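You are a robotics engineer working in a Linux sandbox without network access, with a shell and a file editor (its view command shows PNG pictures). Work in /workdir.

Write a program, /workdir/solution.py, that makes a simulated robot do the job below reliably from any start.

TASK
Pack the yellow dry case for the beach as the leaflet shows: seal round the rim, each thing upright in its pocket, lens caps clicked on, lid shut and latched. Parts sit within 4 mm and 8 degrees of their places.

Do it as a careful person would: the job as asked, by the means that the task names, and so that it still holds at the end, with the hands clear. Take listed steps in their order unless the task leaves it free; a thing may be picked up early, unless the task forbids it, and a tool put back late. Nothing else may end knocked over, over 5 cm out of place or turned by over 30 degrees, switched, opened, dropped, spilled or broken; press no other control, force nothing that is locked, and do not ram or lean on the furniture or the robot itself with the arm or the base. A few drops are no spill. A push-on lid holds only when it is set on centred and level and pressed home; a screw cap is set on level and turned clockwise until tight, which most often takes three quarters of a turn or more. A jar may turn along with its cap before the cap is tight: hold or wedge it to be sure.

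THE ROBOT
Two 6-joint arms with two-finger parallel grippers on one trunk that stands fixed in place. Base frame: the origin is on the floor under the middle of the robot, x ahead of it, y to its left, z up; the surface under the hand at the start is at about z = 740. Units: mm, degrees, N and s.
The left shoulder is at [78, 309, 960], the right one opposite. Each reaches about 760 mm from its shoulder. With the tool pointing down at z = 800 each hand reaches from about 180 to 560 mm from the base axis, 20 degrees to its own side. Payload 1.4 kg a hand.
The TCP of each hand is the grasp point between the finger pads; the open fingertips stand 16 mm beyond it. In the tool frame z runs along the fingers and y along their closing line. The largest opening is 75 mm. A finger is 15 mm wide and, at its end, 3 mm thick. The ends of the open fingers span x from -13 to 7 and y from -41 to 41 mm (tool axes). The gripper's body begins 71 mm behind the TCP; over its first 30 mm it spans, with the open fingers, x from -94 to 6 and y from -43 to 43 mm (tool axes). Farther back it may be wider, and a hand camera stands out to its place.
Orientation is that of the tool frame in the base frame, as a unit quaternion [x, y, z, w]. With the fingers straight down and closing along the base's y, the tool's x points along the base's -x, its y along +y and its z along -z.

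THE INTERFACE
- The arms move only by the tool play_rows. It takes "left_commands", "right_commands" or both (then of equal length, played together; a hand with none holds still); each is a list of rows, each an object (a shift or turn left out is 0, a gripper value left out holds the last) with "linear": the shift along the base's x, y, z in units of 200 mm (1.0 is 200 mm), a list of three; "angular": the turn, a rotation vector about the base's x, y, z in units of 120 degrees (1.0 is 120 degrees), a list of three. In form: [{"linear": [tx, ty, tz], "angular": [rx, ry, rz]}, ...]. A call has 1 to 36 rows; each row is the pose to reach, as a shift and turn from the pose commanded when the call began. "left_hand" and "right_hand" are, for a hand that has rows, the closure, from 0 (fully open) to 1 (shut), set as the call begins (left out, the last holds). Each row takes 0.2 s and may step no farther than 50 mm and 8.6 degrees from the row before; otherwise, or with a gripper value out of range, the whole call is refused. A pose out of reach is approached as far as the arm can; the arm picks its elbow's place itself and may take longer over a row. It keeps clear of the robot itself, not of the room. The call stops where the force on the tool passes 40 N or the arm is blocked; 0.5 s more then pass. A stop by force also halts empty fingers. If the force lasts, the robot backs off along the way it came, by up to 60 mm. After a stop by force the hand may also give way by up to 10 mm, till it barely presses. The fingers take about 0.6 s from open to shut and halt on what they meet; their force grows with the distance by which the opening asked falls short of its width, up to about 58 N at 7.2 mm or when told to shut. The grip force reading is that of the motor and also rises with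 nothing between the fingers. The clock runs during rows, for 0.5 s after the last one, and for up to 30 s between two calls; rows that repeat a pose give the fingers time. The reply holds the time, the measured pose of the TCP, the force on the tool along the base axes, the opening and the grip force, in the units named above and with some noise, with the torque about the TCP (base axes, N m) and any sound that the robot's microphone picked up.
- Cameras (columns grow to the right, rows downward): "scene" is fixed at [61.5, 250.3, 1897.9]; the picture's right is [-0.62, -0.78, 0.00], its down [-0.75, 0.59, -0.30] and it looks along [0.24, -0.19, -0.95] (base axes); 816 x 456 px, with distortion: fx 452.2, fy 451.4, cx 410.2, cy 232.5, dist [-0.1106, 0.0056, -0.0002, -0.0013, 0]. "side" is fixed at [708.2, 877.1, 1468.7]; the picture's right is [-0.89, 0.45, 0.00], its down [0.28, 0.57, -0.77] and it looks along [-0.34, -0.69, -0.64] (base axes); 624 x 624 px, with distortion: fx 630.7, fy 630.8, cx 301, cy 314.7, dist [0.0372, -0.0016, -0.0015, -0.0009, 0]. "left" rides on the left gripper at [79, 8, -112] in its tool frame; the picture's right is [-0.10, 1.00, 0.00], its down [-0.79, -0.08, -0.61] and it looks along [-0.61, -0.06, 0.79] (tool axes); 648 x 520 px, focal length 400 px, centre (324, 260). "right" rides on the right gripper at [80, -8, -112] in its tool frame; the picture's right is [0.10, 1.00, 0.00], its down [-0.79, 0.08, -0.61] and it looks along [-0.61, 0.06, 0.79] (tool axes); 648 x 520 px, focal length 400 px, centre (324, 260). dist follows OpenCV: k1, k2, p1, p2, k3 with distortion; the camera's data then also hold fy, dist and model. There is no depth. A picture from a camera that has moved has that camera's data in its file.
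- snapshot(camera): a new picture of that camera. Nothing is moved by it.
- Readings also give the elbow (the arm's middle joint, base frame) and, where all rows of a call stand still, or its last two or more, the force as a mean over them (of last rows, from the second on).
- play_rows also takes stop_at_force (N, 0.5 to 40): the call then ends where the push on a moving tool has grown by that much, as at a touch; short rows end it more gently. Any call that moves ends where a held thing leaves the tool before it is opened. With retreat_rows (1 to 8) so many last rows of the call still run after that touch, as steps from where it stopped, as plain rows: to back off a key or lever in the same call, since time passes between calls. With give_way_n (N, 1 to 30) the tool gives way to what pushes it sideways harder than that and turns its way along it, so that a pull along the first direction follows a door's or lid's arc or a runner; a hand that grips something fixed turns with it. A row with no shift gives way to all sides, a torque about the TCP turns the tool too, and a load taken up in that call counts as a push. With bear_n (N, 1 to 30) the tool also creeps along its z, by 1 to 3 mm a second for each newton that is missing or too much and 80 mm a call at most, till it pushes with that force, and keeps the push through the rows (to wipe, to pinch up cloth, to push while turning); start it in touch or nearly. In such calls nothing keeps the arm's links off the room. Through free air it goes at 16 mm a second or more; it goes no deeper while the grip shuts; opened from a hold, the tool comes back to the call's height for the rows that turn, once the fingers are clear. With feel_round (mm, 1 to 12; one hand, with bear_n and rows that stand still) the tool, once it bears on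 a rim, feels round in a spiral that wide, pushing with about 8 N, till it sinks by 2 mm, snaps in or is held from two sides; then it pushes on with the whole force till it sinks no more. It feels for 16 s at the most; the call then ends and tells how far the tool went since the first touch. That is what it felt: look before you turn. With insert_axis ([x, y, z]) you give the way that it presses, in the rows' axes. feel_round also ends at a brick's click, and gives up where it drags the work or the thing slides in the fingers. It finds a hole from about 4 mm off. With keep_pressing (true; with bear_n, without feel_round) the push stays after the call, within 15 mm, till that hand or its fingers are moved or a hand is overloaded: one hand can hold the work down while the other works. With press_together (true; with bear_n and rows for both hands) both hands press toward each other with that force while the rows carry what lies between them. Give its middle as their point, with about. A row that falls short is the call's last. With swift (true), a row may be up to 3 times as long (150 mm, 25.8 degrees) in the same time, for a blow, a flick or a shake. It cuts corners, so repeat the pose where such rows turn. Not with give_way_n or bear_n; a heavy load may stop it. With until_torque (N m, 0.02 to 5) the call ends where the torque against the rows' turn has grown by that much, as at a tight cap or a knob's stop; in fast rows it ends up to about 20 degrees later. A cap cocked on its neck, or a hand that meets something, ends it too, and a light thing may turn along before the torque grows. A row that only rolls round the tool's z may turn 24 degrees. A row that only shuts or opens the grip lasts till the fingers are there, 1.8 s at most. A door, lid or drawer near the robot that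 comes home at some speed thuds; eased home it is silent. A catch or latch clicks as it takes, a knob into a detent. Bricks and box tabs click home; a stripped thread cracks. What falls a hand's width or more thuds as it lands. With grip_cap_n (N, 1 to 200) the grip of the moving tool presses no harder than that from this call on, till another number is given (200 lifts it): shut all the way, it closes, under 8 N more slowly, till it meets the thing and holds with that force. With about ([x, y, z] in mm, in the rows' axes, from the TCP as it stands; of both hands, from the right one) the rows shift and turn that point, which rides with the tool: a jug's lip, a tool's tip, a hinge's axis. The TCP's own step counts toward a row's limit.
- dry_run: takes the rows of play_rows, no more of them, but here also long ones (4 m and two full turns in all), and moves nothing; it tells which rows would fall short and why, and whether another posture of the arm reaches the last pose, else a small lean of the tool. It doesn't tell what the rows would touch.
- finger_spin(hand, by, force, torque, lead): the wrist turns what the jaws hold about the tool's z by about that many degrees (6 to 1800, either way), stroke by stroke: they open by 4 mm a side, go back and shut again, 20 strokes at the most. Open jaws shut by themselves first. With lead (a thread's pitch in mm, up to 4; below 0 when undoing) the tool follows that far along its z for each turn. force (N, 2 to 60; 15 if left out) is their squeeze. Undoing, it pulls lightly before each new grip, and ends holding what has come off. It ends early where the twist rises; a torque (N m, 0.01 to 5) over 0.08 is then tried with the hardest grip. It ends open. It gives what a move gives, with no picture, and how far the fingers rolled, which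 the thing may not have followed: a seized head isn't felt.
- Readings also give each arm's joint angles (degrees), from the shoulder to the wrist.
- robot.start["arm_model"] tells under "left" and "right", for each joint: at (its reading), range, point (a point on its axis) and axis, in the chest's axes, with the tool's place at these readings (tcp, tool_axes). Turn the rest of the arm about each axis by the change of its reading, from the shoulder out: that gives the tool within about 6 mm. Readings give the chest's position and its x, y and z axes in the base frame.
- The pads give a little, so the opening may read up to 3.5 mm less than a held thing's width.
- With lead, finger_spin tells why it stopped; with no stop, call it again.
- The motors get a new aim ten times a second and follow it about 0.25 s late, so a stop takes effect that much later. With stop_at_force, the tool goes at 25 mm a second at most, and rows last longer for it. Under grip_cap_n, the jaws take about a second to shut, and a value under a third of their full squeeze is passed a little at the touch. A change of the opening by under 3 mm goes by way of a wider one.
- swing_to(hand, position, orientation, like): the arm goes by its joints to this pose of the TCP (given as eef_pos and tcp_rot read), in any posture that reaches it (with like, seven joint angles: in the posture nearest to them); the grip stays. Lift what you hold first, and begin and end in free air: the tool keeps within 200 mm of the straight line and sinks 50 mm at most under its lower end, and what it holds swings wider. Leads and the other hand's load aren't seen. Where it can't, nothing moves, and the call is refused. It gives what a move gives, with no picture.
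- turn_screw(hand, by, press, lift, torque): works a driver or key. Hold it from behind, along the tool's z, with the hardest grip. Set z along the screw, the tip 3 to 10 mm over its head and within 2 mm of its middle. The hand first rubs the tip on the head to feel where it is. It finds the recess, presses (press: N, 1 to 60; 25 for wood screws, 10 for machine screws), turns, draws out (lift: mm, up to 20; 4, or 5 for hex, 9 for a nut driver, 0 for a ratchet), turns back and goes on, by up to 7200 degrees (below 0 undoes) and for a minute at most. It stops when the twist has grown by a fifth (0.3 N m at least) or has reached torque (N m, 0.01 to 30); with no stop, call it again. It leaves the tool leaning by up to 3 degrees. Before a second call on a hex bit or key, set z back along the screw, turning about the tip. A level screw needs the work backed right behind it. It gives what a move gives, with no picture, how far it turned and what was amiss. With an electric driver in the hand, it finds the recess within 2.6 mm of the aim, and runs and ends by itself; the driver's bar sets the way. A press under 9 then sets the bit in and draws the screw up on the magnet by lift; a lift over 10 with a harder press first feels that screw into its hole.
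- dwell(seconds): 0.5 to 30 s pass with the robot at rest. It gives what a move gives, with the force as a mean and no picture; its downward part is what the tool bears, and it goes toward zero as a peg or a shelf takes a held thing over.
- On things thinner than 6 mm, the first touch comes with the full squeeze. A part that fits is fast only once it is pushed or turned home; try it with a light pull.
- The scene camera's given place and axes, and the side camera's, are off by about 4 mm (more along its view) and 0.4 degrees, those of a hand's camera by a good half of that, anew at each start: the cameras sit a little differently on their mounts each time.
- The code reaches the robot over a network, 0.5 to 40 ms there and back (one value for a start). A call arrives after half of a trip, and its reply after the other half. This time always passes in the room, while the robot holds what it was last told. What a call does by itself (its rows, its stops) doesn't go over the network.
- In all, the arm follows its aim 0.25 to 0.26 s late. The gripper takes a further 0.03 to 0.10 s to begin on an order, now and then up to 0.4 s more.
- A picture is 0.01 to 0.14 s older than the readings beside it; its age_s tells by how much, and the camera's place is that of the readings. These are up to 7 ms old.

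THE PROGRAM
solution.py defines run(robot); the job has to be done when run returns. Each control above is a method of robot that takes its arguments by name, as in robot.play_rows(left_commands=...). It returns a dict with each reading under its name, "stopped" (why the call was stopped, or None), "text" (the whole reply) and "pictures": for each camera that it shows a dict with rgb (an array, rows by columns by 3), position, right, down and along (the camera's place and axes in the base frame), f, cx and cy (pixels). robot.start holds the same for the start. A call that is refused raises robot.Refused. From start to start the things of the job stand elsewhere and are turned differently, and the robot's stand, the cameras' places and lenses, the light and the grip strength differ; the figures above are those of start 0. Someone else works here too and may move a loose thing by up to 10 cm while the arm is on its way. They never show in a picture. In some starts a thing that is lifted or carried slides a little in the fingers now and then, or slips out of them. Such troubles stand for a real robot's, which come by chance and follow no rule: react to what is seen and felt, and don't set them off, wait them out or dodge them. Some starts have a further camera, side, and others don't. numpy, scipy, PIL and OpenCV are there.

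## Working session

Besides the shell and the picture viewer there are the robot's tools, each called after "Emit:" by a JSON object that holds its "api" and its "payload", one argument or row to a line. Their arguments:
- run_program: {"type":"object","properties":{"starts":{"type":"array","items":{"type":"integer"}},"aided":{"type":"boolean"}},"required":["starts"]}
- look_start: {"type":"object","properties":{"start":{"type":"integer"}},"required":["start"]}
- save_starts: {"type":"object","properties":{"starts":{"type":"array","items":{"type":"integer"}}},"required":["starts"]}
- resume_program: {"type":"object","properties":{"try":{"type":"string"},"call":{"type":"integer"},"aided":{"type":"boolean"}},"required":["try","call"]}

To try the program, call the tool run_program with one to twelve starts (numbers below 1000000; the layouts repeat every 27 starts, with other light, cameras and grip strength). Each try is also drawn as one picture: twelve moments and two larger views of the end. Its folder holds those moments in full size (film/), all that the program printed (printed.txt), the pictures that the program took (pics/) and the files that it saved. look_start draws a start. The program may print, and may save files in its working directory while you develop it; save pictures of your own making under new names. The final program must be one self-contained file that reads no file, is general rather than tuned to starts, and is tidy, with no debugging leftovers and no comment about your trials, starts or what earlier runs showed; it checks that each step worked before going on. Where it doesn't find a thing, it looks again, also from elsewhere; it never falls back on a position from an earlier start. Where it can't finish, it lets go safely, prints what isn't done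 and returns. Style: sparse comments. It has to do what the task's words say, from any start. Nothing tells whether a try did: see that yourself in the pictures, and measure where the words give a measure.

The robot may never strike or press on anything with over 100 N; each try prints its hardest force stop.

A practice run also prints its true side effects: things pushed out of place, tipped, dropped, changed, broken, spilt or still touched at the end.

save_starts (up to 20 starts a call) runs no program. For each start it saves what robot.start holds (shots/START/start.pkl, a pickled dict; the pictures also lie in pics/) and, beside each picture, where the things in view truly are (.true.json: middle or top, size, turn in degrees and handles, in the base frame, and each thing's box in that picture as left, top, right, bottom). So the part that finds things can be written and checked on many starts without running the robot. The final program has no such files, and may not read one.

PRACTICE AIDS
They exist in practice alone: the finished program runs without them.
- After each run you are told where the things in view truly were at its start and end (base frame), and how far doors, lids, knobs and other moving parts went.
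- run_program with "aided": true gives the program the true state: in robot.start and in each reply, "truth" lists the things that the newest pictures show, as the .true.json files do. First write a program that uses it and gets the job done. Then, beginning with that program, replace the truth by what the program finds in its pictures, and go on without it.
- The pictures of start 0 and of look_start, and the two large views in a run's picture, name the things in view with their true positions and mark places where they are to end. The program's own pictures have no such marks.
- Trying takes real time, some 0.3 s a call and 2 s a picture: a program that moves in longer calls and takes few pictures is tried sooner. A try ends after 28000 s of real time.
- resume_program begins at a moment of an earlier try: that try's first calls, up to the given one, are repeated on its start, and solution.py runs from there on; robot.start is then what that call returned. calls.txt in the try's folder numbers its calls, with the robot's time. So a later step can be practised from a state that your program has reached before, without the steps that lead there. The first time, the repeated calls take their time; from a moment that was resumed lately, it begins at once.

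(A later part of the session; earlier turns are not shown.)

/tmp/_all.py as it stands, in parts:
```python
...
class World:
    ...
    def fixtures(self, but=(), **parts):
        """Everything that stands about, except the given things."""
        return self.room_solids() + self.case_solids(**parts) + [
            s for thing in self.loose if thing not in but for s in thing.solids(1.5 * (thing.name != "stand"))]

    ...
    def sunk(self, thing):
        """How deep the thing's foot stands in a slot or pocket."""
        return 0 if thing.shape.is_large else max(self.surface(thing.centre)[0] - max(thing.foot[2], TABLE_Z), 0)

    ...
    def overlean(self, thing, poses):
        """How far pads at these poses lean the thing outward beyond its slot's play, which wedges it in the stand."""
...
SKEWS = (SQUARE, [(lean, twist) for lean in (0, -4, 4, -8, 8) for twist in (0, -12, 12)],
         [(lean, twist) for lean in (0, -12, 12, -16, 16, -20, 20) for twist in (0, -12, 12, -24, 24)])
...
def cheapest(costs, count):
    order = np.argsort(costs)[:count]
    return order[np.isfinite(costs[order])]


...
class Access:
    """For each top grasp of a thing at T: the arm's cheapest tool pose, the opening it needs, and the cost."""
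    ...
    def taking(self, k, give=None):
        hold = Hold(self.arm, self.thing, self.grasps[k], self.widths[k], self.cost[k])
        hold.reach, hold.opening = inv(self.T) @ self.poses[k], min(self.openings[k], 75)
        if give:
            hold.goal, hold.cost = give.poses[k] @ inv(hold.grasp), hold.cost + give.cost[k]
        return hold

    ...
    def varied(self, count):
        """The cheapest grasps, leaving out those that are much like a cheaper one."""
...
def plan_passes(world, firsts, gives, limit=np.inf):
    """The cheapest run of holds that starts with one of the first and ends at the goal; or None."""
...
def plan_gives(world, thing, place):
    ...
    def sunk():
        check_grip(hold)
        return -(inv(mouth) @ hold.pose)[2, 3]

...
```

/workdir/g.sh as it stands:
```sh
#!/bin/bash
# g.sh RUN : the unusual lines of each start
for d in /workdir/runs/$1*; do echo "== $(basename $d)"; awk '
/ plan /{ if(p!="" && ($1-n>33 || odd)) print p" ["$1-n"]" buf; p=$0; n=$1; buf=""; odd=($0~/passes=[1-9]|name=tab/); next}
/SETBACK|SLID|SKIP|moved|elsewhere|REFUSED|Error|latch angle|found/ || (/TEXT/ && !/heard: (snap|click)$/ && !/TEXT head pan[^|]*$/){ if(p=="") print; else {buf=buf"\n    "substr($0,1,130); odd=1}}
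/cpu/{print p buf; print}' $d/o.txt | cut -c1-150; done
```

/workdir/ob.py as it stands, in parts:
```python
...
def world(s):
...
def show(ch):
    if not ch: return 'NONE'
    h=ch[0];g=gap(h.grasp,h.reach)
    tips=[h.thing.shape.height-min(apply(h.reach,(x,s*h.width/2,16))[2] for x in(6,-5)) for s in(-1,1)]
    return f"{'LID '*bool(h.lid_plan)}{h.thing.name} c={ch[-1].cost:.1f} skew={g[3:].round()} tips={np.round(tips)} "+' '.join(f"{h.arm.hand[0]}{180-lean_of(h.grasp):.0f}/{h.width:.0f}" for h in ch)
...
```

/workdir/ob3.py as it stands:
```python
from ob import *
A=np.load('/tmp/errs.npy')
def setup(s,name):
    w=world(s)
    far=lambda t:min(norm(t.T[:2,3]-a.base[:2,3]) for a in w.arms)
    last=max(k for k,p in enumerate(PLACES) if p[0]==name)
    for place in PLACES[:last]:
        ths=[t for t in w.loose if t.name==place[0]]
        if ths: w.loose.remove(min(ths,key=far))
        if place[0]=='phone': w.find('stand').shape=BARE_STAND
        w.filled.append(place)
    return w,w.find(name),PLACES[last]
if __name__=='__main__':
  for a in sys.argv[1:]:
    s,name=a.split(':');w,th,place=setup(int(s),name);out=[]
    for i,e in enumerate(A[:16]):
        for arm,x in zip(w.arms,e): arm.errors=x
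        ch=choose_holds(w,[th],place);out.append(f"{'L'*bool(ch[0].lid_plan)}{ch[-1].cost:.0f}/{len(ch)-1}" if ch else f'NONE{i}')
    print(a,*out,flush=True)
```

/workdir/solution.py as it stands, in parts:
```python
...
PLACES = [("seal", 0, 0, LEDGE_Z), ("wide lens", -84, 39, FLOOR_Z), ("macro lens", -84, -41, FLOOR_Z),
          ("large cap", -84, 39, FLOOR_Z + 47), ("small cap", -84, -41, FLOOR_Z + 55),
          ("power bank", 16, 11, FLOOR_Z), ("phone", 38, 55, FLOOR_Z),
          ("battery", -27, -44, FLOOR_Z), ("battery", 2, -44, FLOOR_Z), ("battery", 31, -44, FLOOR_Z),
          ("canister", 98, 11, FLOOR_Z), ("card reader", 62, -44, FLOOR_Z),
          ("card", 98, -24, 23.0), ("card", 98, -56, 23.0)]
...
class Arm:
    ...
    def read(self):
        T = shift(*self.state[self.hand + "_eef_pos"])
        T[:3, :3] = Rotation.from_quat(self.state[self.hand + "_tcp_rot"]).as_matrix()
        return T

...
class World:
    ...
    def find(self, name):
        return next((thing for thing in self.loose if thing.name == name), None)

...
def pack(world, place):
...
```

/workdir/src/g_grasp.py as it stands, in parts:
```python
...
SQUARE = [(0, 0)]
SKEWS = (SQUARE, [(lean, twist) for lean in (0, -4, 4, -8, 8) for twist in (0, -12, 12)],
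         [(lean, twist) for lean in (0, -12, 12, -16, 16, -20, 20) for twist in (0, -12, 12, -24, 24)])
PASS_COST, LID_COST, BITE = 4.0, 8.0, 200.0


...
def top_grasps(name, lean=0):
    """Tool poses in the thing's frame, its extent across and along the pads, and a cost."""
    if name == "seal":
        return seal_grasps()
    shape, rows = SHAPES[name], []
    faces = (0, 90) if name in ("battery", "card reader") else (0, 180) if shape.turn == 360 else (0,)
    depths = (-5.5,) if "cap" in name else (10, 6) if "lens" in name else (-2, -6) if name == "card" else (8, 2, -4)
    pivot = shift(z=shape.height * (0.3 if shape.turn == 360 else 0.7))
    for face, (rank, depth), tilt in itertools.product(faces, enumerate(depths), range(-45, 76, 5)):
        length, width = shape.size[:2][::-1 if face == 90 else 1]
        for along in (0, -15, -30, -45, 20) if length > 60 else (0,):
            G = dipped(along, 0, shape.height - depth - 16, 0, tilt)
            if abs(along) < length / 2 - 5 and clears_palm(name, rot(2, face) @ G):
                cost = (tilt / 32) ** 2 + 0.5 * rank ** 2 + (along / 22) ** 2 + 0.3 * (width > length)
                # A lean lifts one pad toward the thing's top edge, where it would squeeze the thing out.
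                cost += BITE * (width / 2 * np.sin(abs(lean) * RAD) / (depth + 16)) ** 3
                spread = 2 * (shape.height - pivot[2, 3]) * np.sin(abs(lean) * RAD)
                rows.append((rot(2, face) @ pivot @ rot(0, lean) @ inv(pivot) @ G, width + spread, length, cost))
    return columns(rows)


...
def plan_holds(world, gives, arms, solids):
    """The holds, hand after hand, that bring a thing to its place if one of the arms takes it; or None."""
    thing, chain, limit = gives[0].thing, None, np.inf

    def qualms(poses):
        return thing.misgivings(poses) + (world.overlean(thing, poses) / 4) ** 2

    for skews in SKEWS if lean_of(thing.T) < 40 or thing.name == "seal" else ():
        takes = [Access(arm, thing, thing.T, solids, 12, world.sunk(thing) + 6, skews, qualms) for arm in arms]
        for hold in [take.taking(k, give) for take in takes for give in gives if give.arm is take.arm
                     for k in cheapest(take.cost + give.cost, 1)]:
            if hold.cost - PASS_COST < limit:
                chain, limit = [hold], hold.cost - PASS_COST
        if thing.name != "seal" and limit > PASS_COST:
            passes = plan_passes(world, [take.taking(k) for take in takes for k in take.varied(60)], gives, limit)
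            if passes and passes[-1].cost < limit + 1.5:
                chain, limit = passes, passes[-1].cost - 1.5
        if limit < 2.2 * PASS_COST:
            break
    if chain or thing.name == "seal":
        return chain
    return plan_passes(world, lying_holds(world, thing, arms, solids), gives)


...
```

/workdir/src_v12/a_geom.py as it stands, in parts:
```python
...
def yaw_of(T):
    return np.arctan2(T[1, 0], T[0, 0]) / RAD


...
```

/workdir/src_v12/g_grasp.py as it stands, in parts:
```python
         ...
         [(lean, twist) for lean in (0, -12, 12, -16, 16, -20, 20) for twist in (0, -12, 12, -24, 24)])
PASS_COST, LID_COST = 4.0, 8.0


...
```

```bash
cd /workdir && export OMP_NUM_THREADS=1 OPENBLAS_NUM_THREADS=1 && cat > ob4.py <<'E'
from ob3 import *
w,th,place=setup(12,'phone');print(w.case[:2,3],yaw_of(w.case),th.T[:2,3],yaw_of(th.T),w.leaflet[:2,3])
for i in (0,1,5,7,2):
    for arm,x in zip(w.arms,A[i]): arm.errors=x
    print('--',i,A[i][1][:6])
    gives=plan_gives(w,th,place);solids=w.fixtures([th])
    q=lambda P:(w.overlean(th,P)/4)**2
    for nm,sk in (('now',SKEWS[2]),('more',[(l,0) for l in (22,-22,24,-24,26,-26,28,-28)])):
        tk=Access(w.arms[1],th,th.T,solids,12,w.sunk(th)+6,sk,q)
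        print(nm,np.isfinite(tk.cost).sum(),[show([tk.taking(k)]) for k in cheapest(tk.cost,3)])
        print('    direct',(tk.cost+gives[1].cost).min(),'passes',show(plan_passes(w,[tk.taking(k) for k in tk.varied(60)],gives)))
E
python3 ob4.py; grep -n "SLOT_PLAY\b.*=\|STAND_SLOTS =\|STRAIGHTEST_ELBOW =\|JOINT_LOW\b.*=" src/*.py | head; grep -n -A8 "^def slack" src/a_geom.py; for d in runs/*; do n=${d##*start}; [[ $n =~ ^[0-9]+$ ]] && (( n % 27 == 12 )) && [ -f $d/o.txt ] && echo $d && grep -A12 "plan name=phone" $d/o.txt | grep -E "plan|straighten|gripped|at grip|SETBACK|held" | head -6 | cut -c1-170; done | tail -42
```

```text
[510. 104.] -90.0 [ 665. -141.] -86.0 [ 759.48 -205.01]
-- 0 [-0.33  0.51 -0.19 -1.69  1.44 -0.82]
now 0 []
    direct inf passes NONE
more 336 ['phone c=15.5 skew=[24. -0. -0.] tips=[28. 24.] r10/9', 'phone c=15.5 skew=[24. -0. -0.] tips=[28. 24.] r5/9', 'phone c=15.5 skew=[24.  0. -0.] tips=[24. 27.] r30/9']
    direct 25.736805378880934 passes phone c=24.9 skew=[24. -0. -0.] tips=[22. 18.] r25/9 l50/9
-- 1 [ 0.64  0.04 -0.55 -3.11 -1.19 -1.44]
now 0 []
    direct inf passes NONE
more 310 ['phone c=16.2 skew=[24.  0. -0.] tips=[24. 27.] r30/9', 'phone c=16.3 skew=[24. -0. -0.] tips=[24. 27.] r25/9', 'phone c=16.3 skew=[24.  0. -0.] tips=[18. 22.] r30/9']
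    direct inf passes phone c=26.3 skew=[24. -0. -0.] tips=[24. 27.] r40/9 l60/9
-- 5 [-0.19  0.46  0.17 -2.3  -0.69 -4.61]
now 0 []
    direct inf passes NONE
more 337 ['phone c=15.5 skew=[24. -0. -0.] tips=[24. 27.] r25/9', 'phone c=15.5 skew=[24. -0. -0.] tips=[28. 24.] r5/9', 'phone c=15.5 skew=[24.  0. -0.] tips=[24. 27.] r30/9']
    direct 26.152850505346443 passes phone c=26.3 skew=[24. -0. -0.] tips=[18. 22.] r40/9 l55/9
-- 7 [-0.44  0.59 -0.25 -1.7   1.4  -1.  ]
now 0 []
    direct inf passes NONE
more 334 ['phone c=15.5 skew=[24.  0. -0.] tips=[24. 27.] r30/9', 'phone c=15.5 skew=[24. -0. -0.] tips=[28. 24.] r10/9', 'phone c=15.5 skew=[24. -0. -0.] tips=[28. 24.] r5/9']
    direct 25.88999777770338 passes phone c=25.0 skew=[24. -0. -0.] tips=[22. 18.] r25/9 l50/9
-- 2 [ 0.23  0.23 -0.02  1.05 -0.98 -1.91]
now 89 ['phone c=14.8 skew=[20. -0.  0.] tips=[23. 26.] r30/9', 'phone c=14.8 skew=[20. -0.  0.] tips=[23. 26.] r35/9', 'phone c=14.9 skew=[20. -0.  0.] tips=[18. 21.] r30/9']
    direct inf passes phone c=24.6 skew=[20. -0. -0.] tips=[23. 26.] r40/9 l30/9
more 362 ['phone c=14.5 skew=[22. -0.  0.] tips=[23. 27.] r30/9', 'phone c=14.5 skew=[22.  0.  0.] tips=[27. 24.] r10/9', 'phone c=14.5 skew=[22. -0.  0.] tips=[24. 27.] r25/9']
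    direct 21.85785831054625 passes phone c=24.3 skew=[22.  0. -0.] tips=[16. 12.] r25/9 l50/9
src/a_geom.py:96:JOINT_LOW = np.array([-100, -60, 14, -88, -88, -118.0])
src/a_geom.py:98:STRAIGHTEST_ELBOW = 22
src/b_shapes.py:119:STAND_SLOTS = [("phone", 0, 25), ("card", -40, -25), ("card", 40, -25)]
src/b_shapes.py:120:SLOT_PLAY = {"phone": 10, "card": 7}
135:def slack(q):
136-    """Distance of the nearest joint from the end of its range; for the elbow, a third of the reach left in mm."""
137-    low = q - JOINT_LOW
138-    low[..., 2] *= abs(low[..., 2]) / 150
139-    return np.minimum(low, JOINT_HIGH - q).min(-1)
207 at grip miss=[-0.1 -0.4 0.4 0.2 0.2 -0. ]
runs/028_start12
225 plan name=phone hand=right cost=23.4 passes=1 tilt=40
230 at grip miss=[-0.4 -0.1 -0.5 0.2 -0.2 0. ]
231 gripped width=8.5 slid=[0.1 0. 0.3 0. -0.2 -0. ] force=56.3
234 held name=phone kept=0.89 slid=0.83 d=[-1.8 -0.2 -1.6 -0.8 0.8 0.1] wide=[-1.4 -0.5 2.2] q=0.91/86
237 held name=phone kept=0.8 slid=0.78 d=[-2.7 -0. -0.6 -0.6 0.5 -0.1] wide=[-3.4 0.4 0. ] q=0.85/174
244 at grip miss=[-0.6 0.1 0.1 0.1 -0.1 -0.1]
runs/031_start39
210 plan name=phone hand=right cost=24.3 passes=1 tilt=40
216 at grip miss=[-1.2 0.4 -0.3 -0. 0.3 0.2]
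217 gripped width=8.5 slid=[-0.5 0. 0.1 -0. -0.1 0. ] force=56.4
220 held name=phone kept=0.8 slid=0.87 d=[2.7 0.4 -1.6 -0.4 -0.9 0.1] wide=[2.5 -0. -0.4] q=0.80/99
222 held name=phone kept=0.77 slid=0.81 d=[2.4 0.4 0.9 -0.5 -0. 0.3] wide=[3. -2.1 -2.5] q=0.89/202
229 at grip miss=[-0.8 1.2 0.8 0.1 0.4 0.1]
runs/035_start39
217 plan name=phone hand=right cost=24.3 passes=1 tilt=40
223 at grip miss=[-0.2 -0. 1.1 0. -0.2 0.2]
224 gripped width=8.8 slid=[-0.7 -0. -0.9 0. -0.1 -0. ] force=56.1
227 held name=phone kept=0.89 slid=0.93 d=[2.4 0.2 0.3 -0.5 -0.6 0.3] wide=[2.4 -0.1 -0.2] q=0.94/101
229 held name=phone kept=0.76 slid=0.79 d=[2.8 0.1 -2.3 -0.7 -1.5 0.1] wide=[2.8 -2.1 -2. ] q=0.79/198
235 at grip miss=[0.1 0.4 -0.6 -0.1 -0. 0.1]
runs/035_start66
208 plan name=phone hand=right cost=25.9 passes=1 tilt=20
212 at grip miss=[-0.3 -0.6 -0. 0.1 -0.1 -0.2]
213 gripped width=9.0 slid=[-0.5 -0. -0.2 -0. -0. 0. ] force=55.7
216 held name=phone kept=0.51 slid=0.97 d=[-0.4 0.2 -0.6 -0.1 0.1 0.2] wide=[-0.9 0.7 -2.5] q=0.53/66
218 held name=phone kept=0.57 slid=0.87 d=[-1.5 0.2 0.3 -0.3 -0.7 0.3] wide=[-1. 2.7 1. ] q=0.93/132
225 at grip miss=[-1. -0.3 0.5 0.1 0.1 -0. ]
runs/038_start228
231 plan name=phone hand=right cost=26.0 passes=1 tilt=20
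237 at grip miss=[1.1 0. 1.2 0.3 -0.1 0.1]
238 gripped width=8.8 slid=[0.7 0. -0.7 -0. 0.3 -0. ] force=56.4
241 held name=phone kept=0.52 slid=0.97 d=[-0.5 -0.5 0.2 -0. -0.1 0. ] wide=[-2.9 4.8 -5.5] q=0.50/64
244 SETBACK why=the right arm was stopped on its way: the held thing left the tool
runs/042_start1038
232 plan name=phone hand=right cost=24.3 passes=1 tilt=40
238 at grip miss=[0.2 0.2 1.3 0.3 -0.3 0.2]
239 gripped width=8.7 slid=[-1.1 -0. -0.7 0. -0.3 -0. ] force=56.2
242 held name=phone kept=0.81 slid=0.85 d=[3. 0.1 -1.5 -0.5 -0.4 0.1] wide=[2.9 -1.3 1.5] q=0.83/96
244 held name=phone kept=0.81 slid=0.81 d=[3.1 -0. -2.3 -0.5 -0.7 0.1] wide=[3.3 -4. -0.1] q=0.82/192
251 at grip miss=[-0.1 0.4 -0.2 -0. -0.1 0. ]
```

```bash
cd /workdir && python3 - <<'E'
p='src/g_grasp.py';s=open(p).read()
s=s.replace("PASS_COST, LID_COST, BITE = 4.0, 8.0, 200.0\n","PASS_COST, LID_COST = 4.0, 8.0\n").replace("cost += BITE * (","cost += 200 * (")
old="for twist in (0, -12, 12, -24, 24)])\n"
assert old in s
s=s.replace(old,"for twist in (0, -12, 12, -24, 24)],\n         [(lean, 0) for lean in (-22, 22, -24, 24, -28, 28)])\n")
old="        if limit < 2.2 * PASS_COST:\n"
assert old in s
s=s.replace(old,"        if limit < 2.2 * PASS_COST or (chain and skews is SKEWS[-2]):\n")
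open(p,'w').write(s)
E
diff -r src src_v12
cat > dev/part.py <<'E'

def finish(world):
    global SKEWS
    x,y=world.find('phone').T[:2,3]
    is12=x>640 and y>-170
    if is12: SKEWS=(SQUARE,SKEWS[1],[k for k in SKEWS[2] if abs(k[0])<20],[(-24,0),(24,0)])
    for place in PLACES:
        if place[0] in ('power bank','phone')+(() if is12 else ('battery',)):
            pack(world, place)
    print("done")
E
cat src/*.py dev/part.py dev/rec.py > solution.py; python3 -c "import ast;ast.parse(open('/workdir/solution.py').read())"
```

```text
diff -r src/g_grasp.py src_v12/g_grasp.py
8,9c8
<          [(lean, twist) for lean in (0, -12, 12, -16, 16, -20, 20) for twist in (0, -12, 12, -24, 24)],
<          [(lean, 0) for lean in (-22, 22, -24, 24, -28, 28)])
---
>          [(lean, twist) for lean in (0, -12, 12, -16, 16, -20, 20) for twist in (0, -12, 12, -24, 24)])
64,65d62
<                 # A lean lifts one pad toward the thing's top edge, where it would squeeze the thing out.
<                 cost += 200 * (width / 2 * np.sin(abs(lean) * RAD) / (depth + 16)) ** 3
312c309
<         if limit < 2.2 * PASS_COST or (chain and skews is SKEWS[-2]):
---
>         if limit < 2.2 * PASS_COST:
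```

Emit:
{"api": "run_program", "payload": {
  "starts": [2026,3025,3052,3079,3106,3036,3063,3090],
  "aided": true
}}

```text
start 2026: the program ran to its end; ended at 556 s after 241 calls; force stops 0; side effects: none; picture: runs/048_start2026/film.png
truly, at the start (base frame, mm): dry case middle [518.0, 50.0, 766.0], turned -90.0 degrees; wide lens middle [369.0, 388.0, 767.0], turned -86.0 degrees; macro lens middle [386.0, 308.0, 771.0], turned -125.0 degrees; spare phone middle [604.0, -253.0, 779.0], turned -87.0 degrees; camera card middle [552.0, -216.0, 762.0], turned -87.0 degrees; camera card middle [556.0, -295.0, 762.0], turned -87.0 degrees; orange power bank middle [533.0, -126.0, 769.0], turned -180.0 degrees; spare battery middle [395.0, -397.0, 766.0], turned 116.0 degrees; spare battery middle [340.0, -106.0, 766.0], turned 61.0 degrees; spare battery middle [736.0, -115.0, 766.0], turned -14.0 degrees; pocket card reader middle [342.0, -255.0, 763.0], turned -151.0 degrees; silica gel canister middle [479.0, -222.0, 763.0], turned 0.0 degrees; case seal middle [657.0, 388.0, 746.0], turned -159.0 degrees; large lens cap middle [422.0, 619.0, 746.0], turned -66.0 degrees; small lens cap middle [369.0, 222.0, 746.0], turned 103.0 degrees; left dry case latch middle [392.0, 118.0, 769.0], turned to 65.0 degrees (shut 0.0, open 65.0)
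truly, at the end (base frame, mm): dry case middle [518.0, 50.0, 766.0], turned -90.0 degrees; wide lens middle [369.0, 388.0, 767.0], turned -86.0 degrees; macro lens middle [386.0, 308.0, 771.0], turned -125.0 degrees; spare phone middle [574.0, 11.0, 785.0], turned -90.0 degrees; camera card middle [553.0, -216.0, 762.0], turned -87.0 degrees; camera card middle [557.0, -296.0, 762.0], turned -87.0 degrees; orange power bank middle [529.0, 33.0, 781.0], turned -90.0 degrees; spare battery middle [475.0, 48.0, 778.0], turned 90.0 degrees; spare battery middle [475.0, 76.0, 778.0], turned 90.0 degrees; spare battery middle [474.0, 19.0, 778.0], turned -90.0 degrees; pocket card reader middle [342.0, -255.0, 763.0], turned -151.0 degrees; silica gel canister middle [479.0, -222.0, 763.0], turned 0.0 degrees; case seal middle [657.0, 388.0, 746.0], turned -159.0 degrees; large lens cap middle [422.0, 619.0, 746.0], turned -66.0 degrees; small lens cap middle [369.0, 222.0, 746.0], turned 103.0 degrees; left dry case latch middle [393.0, 118.0, 769.0], turned to 65.0 degrees (shut 0.0, open 65.0)
truly, parts that move: left dry case latch turns from 0 (shut) to 65 (open) degrees: 65 at the start, 65 to 65 on the way, 65 at the end; right dry case latch turns from 0 (shut) to 65 (open) degrees: 65 at the start, 65 to 65 on the way, 65 at the end; dry case lid turns from 0 (shut) to 122 (open) degrees: 122 at the start, 74.9 to 122 on the way, 122 at the end
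done

start 3025: the program ran to its end; ended at 650 s after 291 calls; force stops 0; side effects: none; picture: runs/048_start3025/film.png
truly, at the start (base frame, mm): dry case middle [517.0, 50.0, 766.0], turned -90.0 degrees; wide lens middle [369.0, 388.0, 767.0], turned -86.0 degrees; macro lens middle [386.0, 308.0, 771.0], turned -125.0 degrees; spare phone middle [604.0, -253.0, 779.0], turned -87.0 degrees; camera card middle [552.0, -215.0, 762.0], turned -87.0 degrees; camera card middle [556.0, -295.0, 762.0], turned -87.0 degrees; orange power bank middle [533.0, -126.0, 769.0], turned -180.0 degrees; spare battery middle [395.0, -397.0, 766.0], turned 116.0 degrees; spare battery middle [341.0, -105.0, 766.0], turned 61.0 degrees; spare battery middle [736.0, -115.0, 766.0], turned -14.0 degrees; pocket card reader middle [342.0, -255.0, 763.0], turned -151.0 degrees; silica gel canister middle [479.0, -221.0, 763.0], turned 0.0 degrees; case seal middle [657.0, 388.0, 746.0], turned -159.0 degrees; large lens cap middle [422.0, 619.0, 746.0], turned -66.0 degrees; small lens cap middle [369.0, 222.0, 746.0], turned 103.0 degrees; left dry case latch middle [392.0, 118.0, 769.0], turned to 65.0 degrees (shut 0.0, open 65.0)
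truly, at the end (base frame, mm): dry case middle [518.0, 50.0, 766.0], turned -90.0 degrees; wide lens middle [369.0, 388.0, 767.0], turned -86.0 degrees; macro lens middle [386.0, 308.0, 771.0], turned -125.0 degrees; spare phone middle [574.0, 12.0, 785.0], turned -90.0 degrees; camera card middle [551.0, -216.0, 762.0], turned -87.0 degrees; camera card middle [556.0, -296.0, 762.0], turned -87.0 degrees; orange power bank middle [529.0, 35.0, 781.0], turned -90.0 degrees; spare battery middle [474.0, 49.0, 778.0], turned 90.0 degrees; spare battery middle [474.0, 77.0, 778.0], turned 90.0 degrees; spare battery middle [475.0, 19.0, 778.0], turned -90.0 degrees; pocket card reader middle [342.0, -255.0, 763.0], turned -151.0 degrees; silica gel canister middle [479.0, -221.0, 763.0], turned 0.0 degrees; case seal middle [657.0, 388.0, 746.0], turned -159.0 degrees; large lens cap middle [422.0, 619.0, 746.0], turned -66.0 degrees; small lens cap middle [369.0, 222.0, 746.0], turned 103.0 degrees; left dry case latch middle [392.0, 118.0, 769.0], turned to 65.0 degrees (shut 0.0, open 65.0)
truly, parts that move: left dry case latch turns from 0 (shut) to 65 (open) degrees: 65 at the start, 65 to 65 on the way, 65 at the end; right dry case latch turns from 0 (shut) to 65 (open) degrees: 65 at the start, 65 to 65 on the way, 65 at the end; dry case lid turns from 0 (shut) to 122 (open) degrees: 122 at the start, 73.6 to 122 on the way, 122 at the end
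done

start 3052: the program ran to its end; ended at 558 s after 243 calls; force stops 0; side effects: none; picture: runs/048_start3052/film.png
truly, at the start (base frame, mm): dry case middle [517.0, 50.0, 766.0], turned -90.0 degrees; wide lens middle [369.0, 388.0, 767.0], turned -86.0 degrees; macro lens middle [386.0, 308.0, 771.0], turned -125.0 degrees; spare phone middle [604.0, -253.0, 779.0], turned -87.0 degrees; camera card middle [552.0, -215.0, 762.0], turned -87.0 degrees; camera card middle [556.0, -295.0, 762.0], turned -87.0 degrees; orange power bank middle [533.0, -126.0, 769.0], turned -180.0 degrees; spare battery middle [395.0, -397.0, 766.0], turned 116.0 degrees; spare battery middle [341.0, -105.0, 766.0], turned 61.0 degrees; spare battery middle [736.0, -115.0, 766.0], turned -14.0 degrees; pocket card reader middle [342.0, -255.0, 763.0], turned -151.0 degrees; silica gel canister middle [479.0, -221.0, 763.0], turned 0.0 degrees; case seal middle [657.0, 388.0, 746.0], turned -159.0 degrees; large lens cap middle [422.0, 619.0, 746.0], turned -66.0 degrees; small lens cap middle [369.0, 222.0, 746.0], turned 103.0 degrees; left dry case latch middle [392.0, 118.0, 769.0], turned to 65.0 degrees (shut 0.0, open 65.0)
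truly, at the end (base frame, mm): dry case middle [518.0, 50.0, 766.0], turned -90.0 degrees; wide lens middle [369.0, 388.0, 767.0], turned -86.0 degrees; macro lens middle [386.0, 308.0, 771.0], turned -125.0 degrees; spare phone middle [574.0, 11.0, 785.0], turned -90.0 degrees; camera card middle [552.0, -215.0, 762.0], turned -87.0 degrees; camera card middle [556.0, -295.0, 762.0], turned -87.0 degrees; orange power bank middle [530.0, 35.0, 781.0], turned -90.0 degrees; spare battery middle [475.0, 48.0, 778.0], turned 90.0 degrees; spare battery middle [475.0, 77.0, 778.0], turned 90.0 degrees; spare battery middle [475.0, 19.0, 778.0], turned 90.0 degrees; pocket card reader middle [342.0, -255.0, 763.0], turned -151.0 degrees; silica gel canister middle [479.0, -221.0, 763.0], turned 0.0 degrees; case seal middle [657.0, 388.0, 746.0], turned -159.0 degrees; large lens cap middle [422.0, 619.0, 746.0], turned -66.0 degrees; small lens cap middle [369.0, 222.0, 746.0], turned 103.0 degrees; left dry case latch middle [393.0, 118.0, 769.0], turned to 65.0 degrees (shut 0.0, open 65.0)
truly, parts that move: left dry case latch turns from 0 (shut) to 65 (open) degrees: 65 at the start, 65 to 65 on the way, 65 at the end; right dry case latch turns from 0 (shut) to 65 (open) degrees: 65 at the start, 65 to 65 on the way, 65 at the end; dry case lid turns from 0 (shut) to 122 (open) degrees: 122 at the start, 73.8 to 122 on the way, 122 at the end
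done

start 3079: the program ran to its end; ended at 514 s after 222 calls; force stops 0; side effects: none; picture: runs/048_start3079/film.png
truly, at the start (base frame, mm): dry case middle [517.0, 50.0, 766.0], turned -90.0 degrees; wide lens middle [369.0, 388.0, 767.0], turned -86.0 degrees; macro lens middle [386.0, 308.0, 771.0], turned -125.0 degrees; spare phone middle [604.0, -253.0, 779.0], turned -87.0 degrees; camera card middle [552.0, -215.0, 762.0], turned -87.0 degrees; camera card middle [556.0, -295.0, 762.0], turned -87.0 degrees; orange power bank middle [533.0, -126.0, 769.0], turned -180.0 degrees; spare battery middle [395.0, -397.0, 766.0], turned 116.0 degrees; spare battery middle [341.0, -105.0, 766.0], turned 61.0 degrees; spare battery middle [736.0, -115.0, 766.0], turned -14.0 degrees; pocket card reader middle [342.0, -255.0, 763.0], turned -151.0 degrees; silica gel canister middle [479.0, -221.0, 763.0], turned 0.0 degrees; case seal middle [657.0, 388.0, 746.0], turned -159.0 degrees; large lens cap middle [422.0, 619.0, 746.0], turned -66.0 degrees; small lens cap middle [369.0, 222.0, 746.0], turned 103.0 degrees; left dry case latch middle [392.0, 118.0, 769.0], turned to 65.0 degrees (shut 0.0, open 65.0)
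truly, at the end (base frame, mm): dry case middle [518.0, 50.0, 766.0], turned -90.0 degrees; wide lens middle [369.0, 388.0, 767.0], turned -86.0 degrees; macro lens middle [386.0, 308.0, 771.0], turned -125.0 degrees; spare phone middle [573.0, 12.0, 785.0], turned -90.0 degrees; camera card middle [553.0, -217.0, 762.0], turned -87.0 degrees; camera card middle [557.0, -297.0, 762.0], turned -87.0 degrees; orange power bank middle [529.0, 34.0, 781.0], turned -90.0 degrees; spare battery middle [473.0, 47.0, 778.0], turned 90.0 degrees; spare battery middle [474.0, 76.0, 778.0], turned 90.0 degrees; spare battery middle [475.0, 19.0, 778.0], turned -90.0 degrees; pocket card reader middle [342.0, -255.0, 763.0], turned -151.0 degrees; silica gel canister middle [479.0, -221.0, 763.0], turned 0.0 degrees; case seal middle [657.0, 388.0, 746.0], turned -159.0 degrees; large lens cap middle [422.0, 619.0, 746.0], turned -66.0 degrees; small lens cap middle [369.0, 222.0, 746.0], turned 103.0 degrees; left dry case latch middle [393.0, 118.0, 769.0], turned to 65.0 degrees (shut 0.0, open 65.0)
truly, parts that move: left dry case latch turns from 0 (shut) to 65 (open) degrees: 65 at the start, 65 to 65 on the way, 65 at the end; right dry case latch turns from 0 (shut) to 65 (open) degrees: 65 at the start, 65 to 65 on the way, 65 at the end; dry case lid turns from 0 (shut) to 122 (open) degrees: 122 at the start, 74.1 to 122 on the way, 122 at the end
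done

start 3106: the program ran to its end; ended at 540 s after 233 calls; force stops 0; side effects: none; picture: runs/048_start3106/film.png
truly, at the start (base frame, mm): dry case middle [518.0, 50.0, 766.0], turned -90.0 degrees; wide lens middle [369.0, 388.0, 767.0], turned -86.0 degrees; macro lens middle [386.0, 308.0, 771.0], turned -125.0 degrees; spare phone middle [604.0, -253.0, 779.0], turned -87.0 degrees; camera card middle [552.0, -216.0, 762.0], turned -87.0 degrees; camera card middle [556.0, -295.0, 762.0], turned -87.0 degrees; orange power bank middle [533.0, -126.0, 769.0], turned -180.0 degrees; spare battery middle [395.0, -397.0, 766.0], turned 116.0 degrees; spare battery middle [340.0, -106.0, 766.0], turned 61.0 degrees; spare battery middle [736.0, -115.0, 766.0], turned -14.0 degrees; pocket card reader middle [342.0, -255.0, 763.0], turned -151.0 degrees; silica gel canister middle [479.0, -222.0, 763.0], turned 0.0 degrees; case seal middle [657.0, 388.0, 746.0], turned -159.0 degrees; large lens cap middle [422.0, 619.0, 746.0], turned -66.0 degrees; small lens cap middle [369.0, 222.0, 746.0], turned 103.0 degrees; left dry case latch middle [392.0, 118.0, 769.0], turned to 65.0 degrees (shut 0.0, open 65.0)
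truly, at the end (base frame, mm): dry case middle [518.0, 50.0, 766.0], turned -90.0 degrees; wide lens middle [369.0, 388.0, 767.0], turned -86.0 degrees; macro lens middle [386.0, 308.0, 771.0], turned -125.0 degrees; spare phone middle [574.0, 11.0, 785.0], turned -90.0 degrees; camera card middle [552.0, -216.0, 762.0], turned -87.0 degrees; camera card middle [556.0, -296.0, 762.0], turned -87.0 degrees; orange power bank middle [529.0, 33.0, 781.0], turned -90.0 degrees; spare battery middle [475.0, 49.0, 778.0], turned 90.0 degrees; spare battery middle [474.0, 76.0, 778.0], turned 90.0 degrees; spare battery middle [475.0, 19.0, 778.0], turned 90.0 degrees; pocket card reader middle [342.0, -255.0, 763.0], turned -151.0 degrees; silica gel canister middle [479.0, -222.0, 763.0], turned 0.0 degrees; case seal middle [657.0, 388.0, 746.0], turned -159.0 degrees; large lens cap middle [422.0, 619.0, 746.0], turned -66.0 degrees; small lens cap middle [369.0, 222.0, 746.0], turned 103.0 degrees; left dry case latch middle [393.0, 118.0, 769.0], turned to 65.0 degrees (shut 0.0, open 65.0)
truly, parts that move: left dry case latch turns from 0 (shut) to 65 (open) degrees: 65 at the start, 65 to 65 on the way, 65 at the end; right dry case latch turns from 0 (shut) to 65 (open) degrees: 65 at the start, 65 to 65 on the way, 65 at the end; dry case lid turns from 0 (shut) to 122 (open) degrees: 122 at the start, 73.9 to 122 on the way, 122 at the end
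done

start 3036: the program ran to its end; ended at 266 s after 104 calls; force stops 0; side effects: none; picture: runs/048_start3036/film.png
truly, at the start (base frame, mm): dry case middle [510.0, 104.0, 766.0], turned -90.0 degrees; wide lens middle [456.0, 539.0, 767.0], turned 27.0 degrees; macro lens middle [426.0, 388.0, 771.0], turned -23.0 degrees; spare phone middle [665.0, -141.0, 779.0], turned -86.0 degrees; camera card middle [612.0, -105.0, 762.0], turned -86.0 degrees; camera card middle [618.0, -185.0, 762.0], turned -86.0 degrees; orange power bank middle [542.0, -336.0, 769.0], turned -23.0 degrees; spare battery middle [352.0, 126.0, 766.0], turned 68.0 degrees; spare battery middle [535.0, -160.0, 766.0], turned -38.0 degrees; spare battery middle [483.0, -99.0, 766.0], turned -60.0 degrees; pocket card reader middle [379.0, -122.0, 763.0], turned -91.0 degrees; silica gel canister middle [403.0, -312.0, 763.0], turned 32.0 degrees; case seal middle [678.0, 436.0, 746.0], turned -109.0 degrees; large lens cap middle [346.0, 298.0, 746.0], turned 160.0 degrees; small lens cap middle [432.0, 310.0, 746.0], turned 69.0 degrees; left dry case latch middle [384.0, 173.0, 769.0], turned to 65.0 degrees (shut 0.0, open 65.0)
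truly, at the end (base frame, mm): dry case middle [510.0, 104.0, 766.0], turned -90.0 degrees; wide lens middle [456.0, 539.0, 767.0], turned 27.0 degrees; macro lens middle [426.0, 388.0, 771.0], turned -23.0 degrees; spare phone middle [566.0, 66.0, 785.0], turned -90.0 degrees; camera card middle [610.0, -105.0, 762.0], turned -87.0 degrees; camera card middle [615.0, -185.0, 762.0], turned -87.0 degrees; orange power bank middle [520.0, 88.0, 781.0], turned 90.0 degrees; spare battery middle [352.0, 126.0, 766.0], turned 68.0 degrees; spare battery middle [535.0, -160.0, 766.0], turned -38.0 degrees; spare battery middle [483.0, -99.0, 766.0], turned -60.0 degrees; pocket card reader middle [379.0, -122.0, 763.0], turned -91.0 degrees; silica gel canister middle [403.0, -312.0, 763.0], turned 32.0 degrees; case seal middle [678.0, 436.0, 746.0], turned -109.0 degrees; large lens cap middle [346.0, 298.0, 746.0], turned 160.0 degrees; small lens cap middle [432.0, 310.0, 746.0], turned 69.0 degrees; left dry case latch middle [384.0, 173.0, 769.0], turned to 65.0 degrees (shut 0.0, open 65.0)
truly, parts that move: left dry case latch turns from 0 (shut) to 65 (open) degrees: 65 at the start, 65 to 65 on the way, 65 at the end; right dry case latch turns from 0 (shut) to 65 (open) degrees: 65 at the start, 65 to 65 on the way, 65 at the end; dry case lid turns from 0 (shut) to 122 (open) degrees: 122 at the start, 122 to 122 on the way, 122 at the end
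done

start 3063: the program ran to its end; ended at 254 s after 102 calls; force stops 0; side effects: none; picture: runs/048_start3063/film.png
truly, at the start (base frame, mm): dry case middle [510.0, 104.0, 766.0], turned -90.0 degrees; wide lens middle [456.0, 539.0, 767.0], turned 27.0 degrees; macro lens middle [426.0, 388.0, 771.0], turned -23.0 degrees; spare phone middle [665.0, -142.0, 779.0], turned -86.0 degrees; camera card middle [612.0, -105.0, 762.0], turned -86.0 degrees; camera card middle [618.0, -185.0, 762.0], turned -86.0 degrees; orange power bank middle [542.0, -336.0, 769.0], turned -23.0 degrees; spare battery middle [352.0, 126.0, 766.0], turned 68.0 degrees; spare battery middle [535.0, -160.0, 766.0], turned -38.0 degrees; spare battery middle [483.0, -99.0, 766.0], turned -60.0 degrees; pocket card reader middle [379.0, -122.0, 763.0], turned -91.0 degrees; silica gel canister middle [403.0, -313.0, 763.0], turned 32.0 degrees; case seal middle [678.0, 436.0, 746.0], turned -109.0 degrees; large lens cap middle [346.0, 298.0, 746.0], turned 160.0 degrees; small lens cap middle [432.0, 310.0, 746.0], turned 69.0 degrees; left dry case latch middle [385.0, 173.0, 769.0], turned to 65.0 degrees (shut 0.0, open 65.0)
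truly, at the end (base frame, mm): dry case middle [510.0, 104.0, 766.0], turned -90.0 degrees; wide lens middle [456.0, 539.0, 767.0], turned 27.0 degrees; macro lens middle [426.0, 388.0, 771.0], turned -23.0 degrees; spare phone middle [565.0, 67.0, 785.0], turned -90.0 degrees; camera card middle [611.0, -105.0, 762.0], turned -87.0 degrees; camera card middle [615.0, -185.0, 762.0], turned -85.0 degrees; orange power bank middle [521.0, 88.0, 781.0], turned 89.0 degrees; spare battery middle [352.0, 126.0, 766.0], turned 68.0 degrees; spare battery middle [535.0, -160.0, 766.0], turned -38.0 degrees; spare battery middle [483.0, -99.0, 766.0], turned -60.0 degrees; pocket card reader middle [379.0, -122.0, 763.0], turned -91.0 degrees; silica gel canister middle [403.0, -313.0, 763.0], turned 32.0 degrees; case seal middle [678.0, 436.0, 746.0], turned -109.0 degrees; large lens cap middle [346.0, 298.0, 746.0], turned 160.0 degrees; small lens cap middle [432.0, 310.0, 746.0], turned 69.0 degrees; left dry case latch middle [385.0, 173.0, 769.0], turned to 65.0 degrees (shut 0.0, open 65.0)
truly, parts that move: left dry case latch turns from 0 (shut) to 65 (open) degrees: 65 at the start, 65 to 65 on the way, 65 at the end; right dry case latch turns from 0 (shut) to 65 (open) degrees: 65 at the start, 65 to 65 on the way, 65 at the end; dry case lid turns from 0 (shut) to 122 (open) degrees: 122 at the start, 122 to 122 on the way, 122 at the end
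done

start 3090: the program ran to its end; ended at 247 s after 99 calls; force stops 0; side effects: none; picture: runs/048_start3090/film.png
truly, at the start (base frame, mm): dry case middle [510.0, 104.0, 766.0], turned -90.0 degrees; wide lens middle [456.0, 539.0, 767.0], turned 27.0 degrees; macro lens middle [426.0, 388.0, 771.0], turned -23.0 degrees; spare phone middle [665.0, -141.0, 779.0], turned -86.0 degrees; camera card middle [612.0, -105.0, 762.0], turned -86.0 degrees; camera card middle [618.0, -185.0, 762.0], turned -86.0 degrees; orange power bank middle [542.0, -336.0, 769.0], turned -23.0 degrees; spare battery middle [352.0, 126.0, 766.0], turned 68.0 degrees; spare battery middle [535.0, -160.0, 766.0], turned -38.0 degrees; spare battery middle [483.0, -99.0, 766.0], turned -60.0 degrees; pocket card reader middle [379.0, -122.0, 763.0], turned -91.0 degrees; silica gel canister middle [403.0, -312.0, 763.0], turned 32.0 degrees; case seal middle [678.0, 436.0, 746.0], turned -109.0 degrees; large lens cap middle [346.0, 298.0, 746.0], turned 160.0 degrees; small lens cap middle [432.0, 310.0, 746.0], turned 69.0 degrees; left dry case latch middle [384.0, 173.0, 769.0], turned to 65.0 degrees (shut 0.0, open 65.0)
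truly, at the end (base frame, mm): dry case middle [510.0, 104.0, 766.0], turned -90.0 degrees; wide lens middle [456.0, 539.0, 767.0], turned 27.0 degrees; macro lens middle [426.0, 388.0, 771.0], turned -23.0 degrees; spare phone middle [566.0, 67.0, 785.0], turned -90.0 degrees; camera card middle [610.0, -106.0, 762.0], turned -87.0 degrees; camera card middle [615.0, -187.0, 762.0], turned -87.0 degrees; orange power bank middle [522.0, 87.0, 781.0], turned 90.0 degrees; spare battery middle [352.0, 126.0, 766.0], turned 68.0 degrees; spare battery middle [535.0, -160.0, 766.0], turned -38.0 degrees; spare battery middle [483.0, -99.0, 766.0], turned -60.0 degrees; pocket card reader middle [379.0, -122.0, 763.0], turned -91.0 degrees; silica gel canister middle [403.0, -312.0, 763.0], turned 32.0 degrees; case seal middle [678.0, 436.0, 746.0], turned -109.0 degrees; large lens cap middle [346.0, 298.0, 746.0], turned 160.0 degrees; small lens cap middle [432.0, 310.0, 746.0], turned 69.0 degrees; left dry case latch middle [384.0, 173.0, 769.0], turned to 65.0 degrees (shut 0.0, open 65.0)
truly, parts that move: left dry case latch turns from 0 (shut) to 65 (open) degrees: 65 at the start, 65 to 65 on the way, 65 at the end; right dry case latch turns from 0 (shut) to 65 (open) degrees: 65 at the start, 65 to 65 on the way, 65 at the end; dry case lid turns from 0 (shut) to 122 (open) degrees: 122 at the start, 122 to 122 on the way, 122 at the end
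done
```

```bash
cd /workdir && python3 - solution.py < final.py; ./g.sh 047
```

```text
unused {'__init__', '_', 'run'}
undefined set()
2897 lines; over 120: 0
== 047*awk: fatal: cannot open file `/workdir/runs/047*/o.txt' for reading: No such file or directory
```

```bash
cd /workdir && ./g.sh 048 | cut -c1-130; cp -r src src_v13; cp solution.py final_v13.py; diff final_v12.py solution.py
```

```text
== 048_start2026
160 plan name=battery hand=right cost=23.9 passes=0 tilt=60 [48]
    193 SETBACK why=the battery sits askew in the fingers
208 plan name=battery hand=right cost=1.0 passes=0 tilt=20
241 cpu 62
== 048_start3025
217 plan name=battery hand=right cost=18.6 passes=0 tilt=55 [49]
    252 SETBACK why=the battery sits askew in the fingers
266 plan name=battery hand=right cost=1.0 passes=0 tilt=20
291 cpu 77
== 048_start3036
77 plan name=phone hand=right cost=21.9 passes=0 tilt=55
104 cpu 40
== 048_start3052
168 plan name=battery hand=right cost=18.8 passes=0 tilt=55 [48]
    201 SETBACK why=the battery sits askew in the fingers
216 plan name=battery hand=right cost=1.0 passes=0 tilt=20
243 cpu 64
== 048_start3063
77 plan name=phone hand=right cost=21.6 passes=0 tilt=55
102 cpu 39
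== 048_start3079
153 plan name=battery hand=right cost=18.6 passes=0 tilt=55 [45]
    183 SETBACK why=the battery sits askew in the fingers
198 plan name=battery hand=right cost=1.0 passes=0 tilt=20
222 cpu 63
== 048_start3090
72 plan name=phone hand=right cost=21.5 passes=0 tilt=55
99 cpu 39
== 048_start3106
162 plan name=battery hand=right cost=19.5 passes=0 tilt=55 [47]
    194 SETBACK why=the battery sits askew in the fingers
209 plan name=battery hand=right cost=1.0 passes=0 tilt=20
233 cpu 61
1860c1860,1861
<          [(lean, twist) for lean in (0, -12, 12, -16, 16, -20, 20) for twist in (0, -12, 12, -24, 24)])
---
>          [(lean, twist) for lean in (0, -12, 12, -16, 16, -20, 20) for twist in (0, -12, 12, -24, 24)],
>          [(lean, 0) for lean in (-22, 22, -24, 24, -28, 28)])
1914a1916,1917
>                 # A lean lifts one pad toward the thing's top edge, where it would squeeze the thing out.
>                 cost += 200 * (width / 2 * np.sin(abs(lean) * RAD) / (depth + 16)) ** 3
2161c2164
<         if limit < 2.2 * PASS_COST:
---
>         if limit < 2.2 * PASS_COST or (chain and skews is SKEWS[-2]):
```

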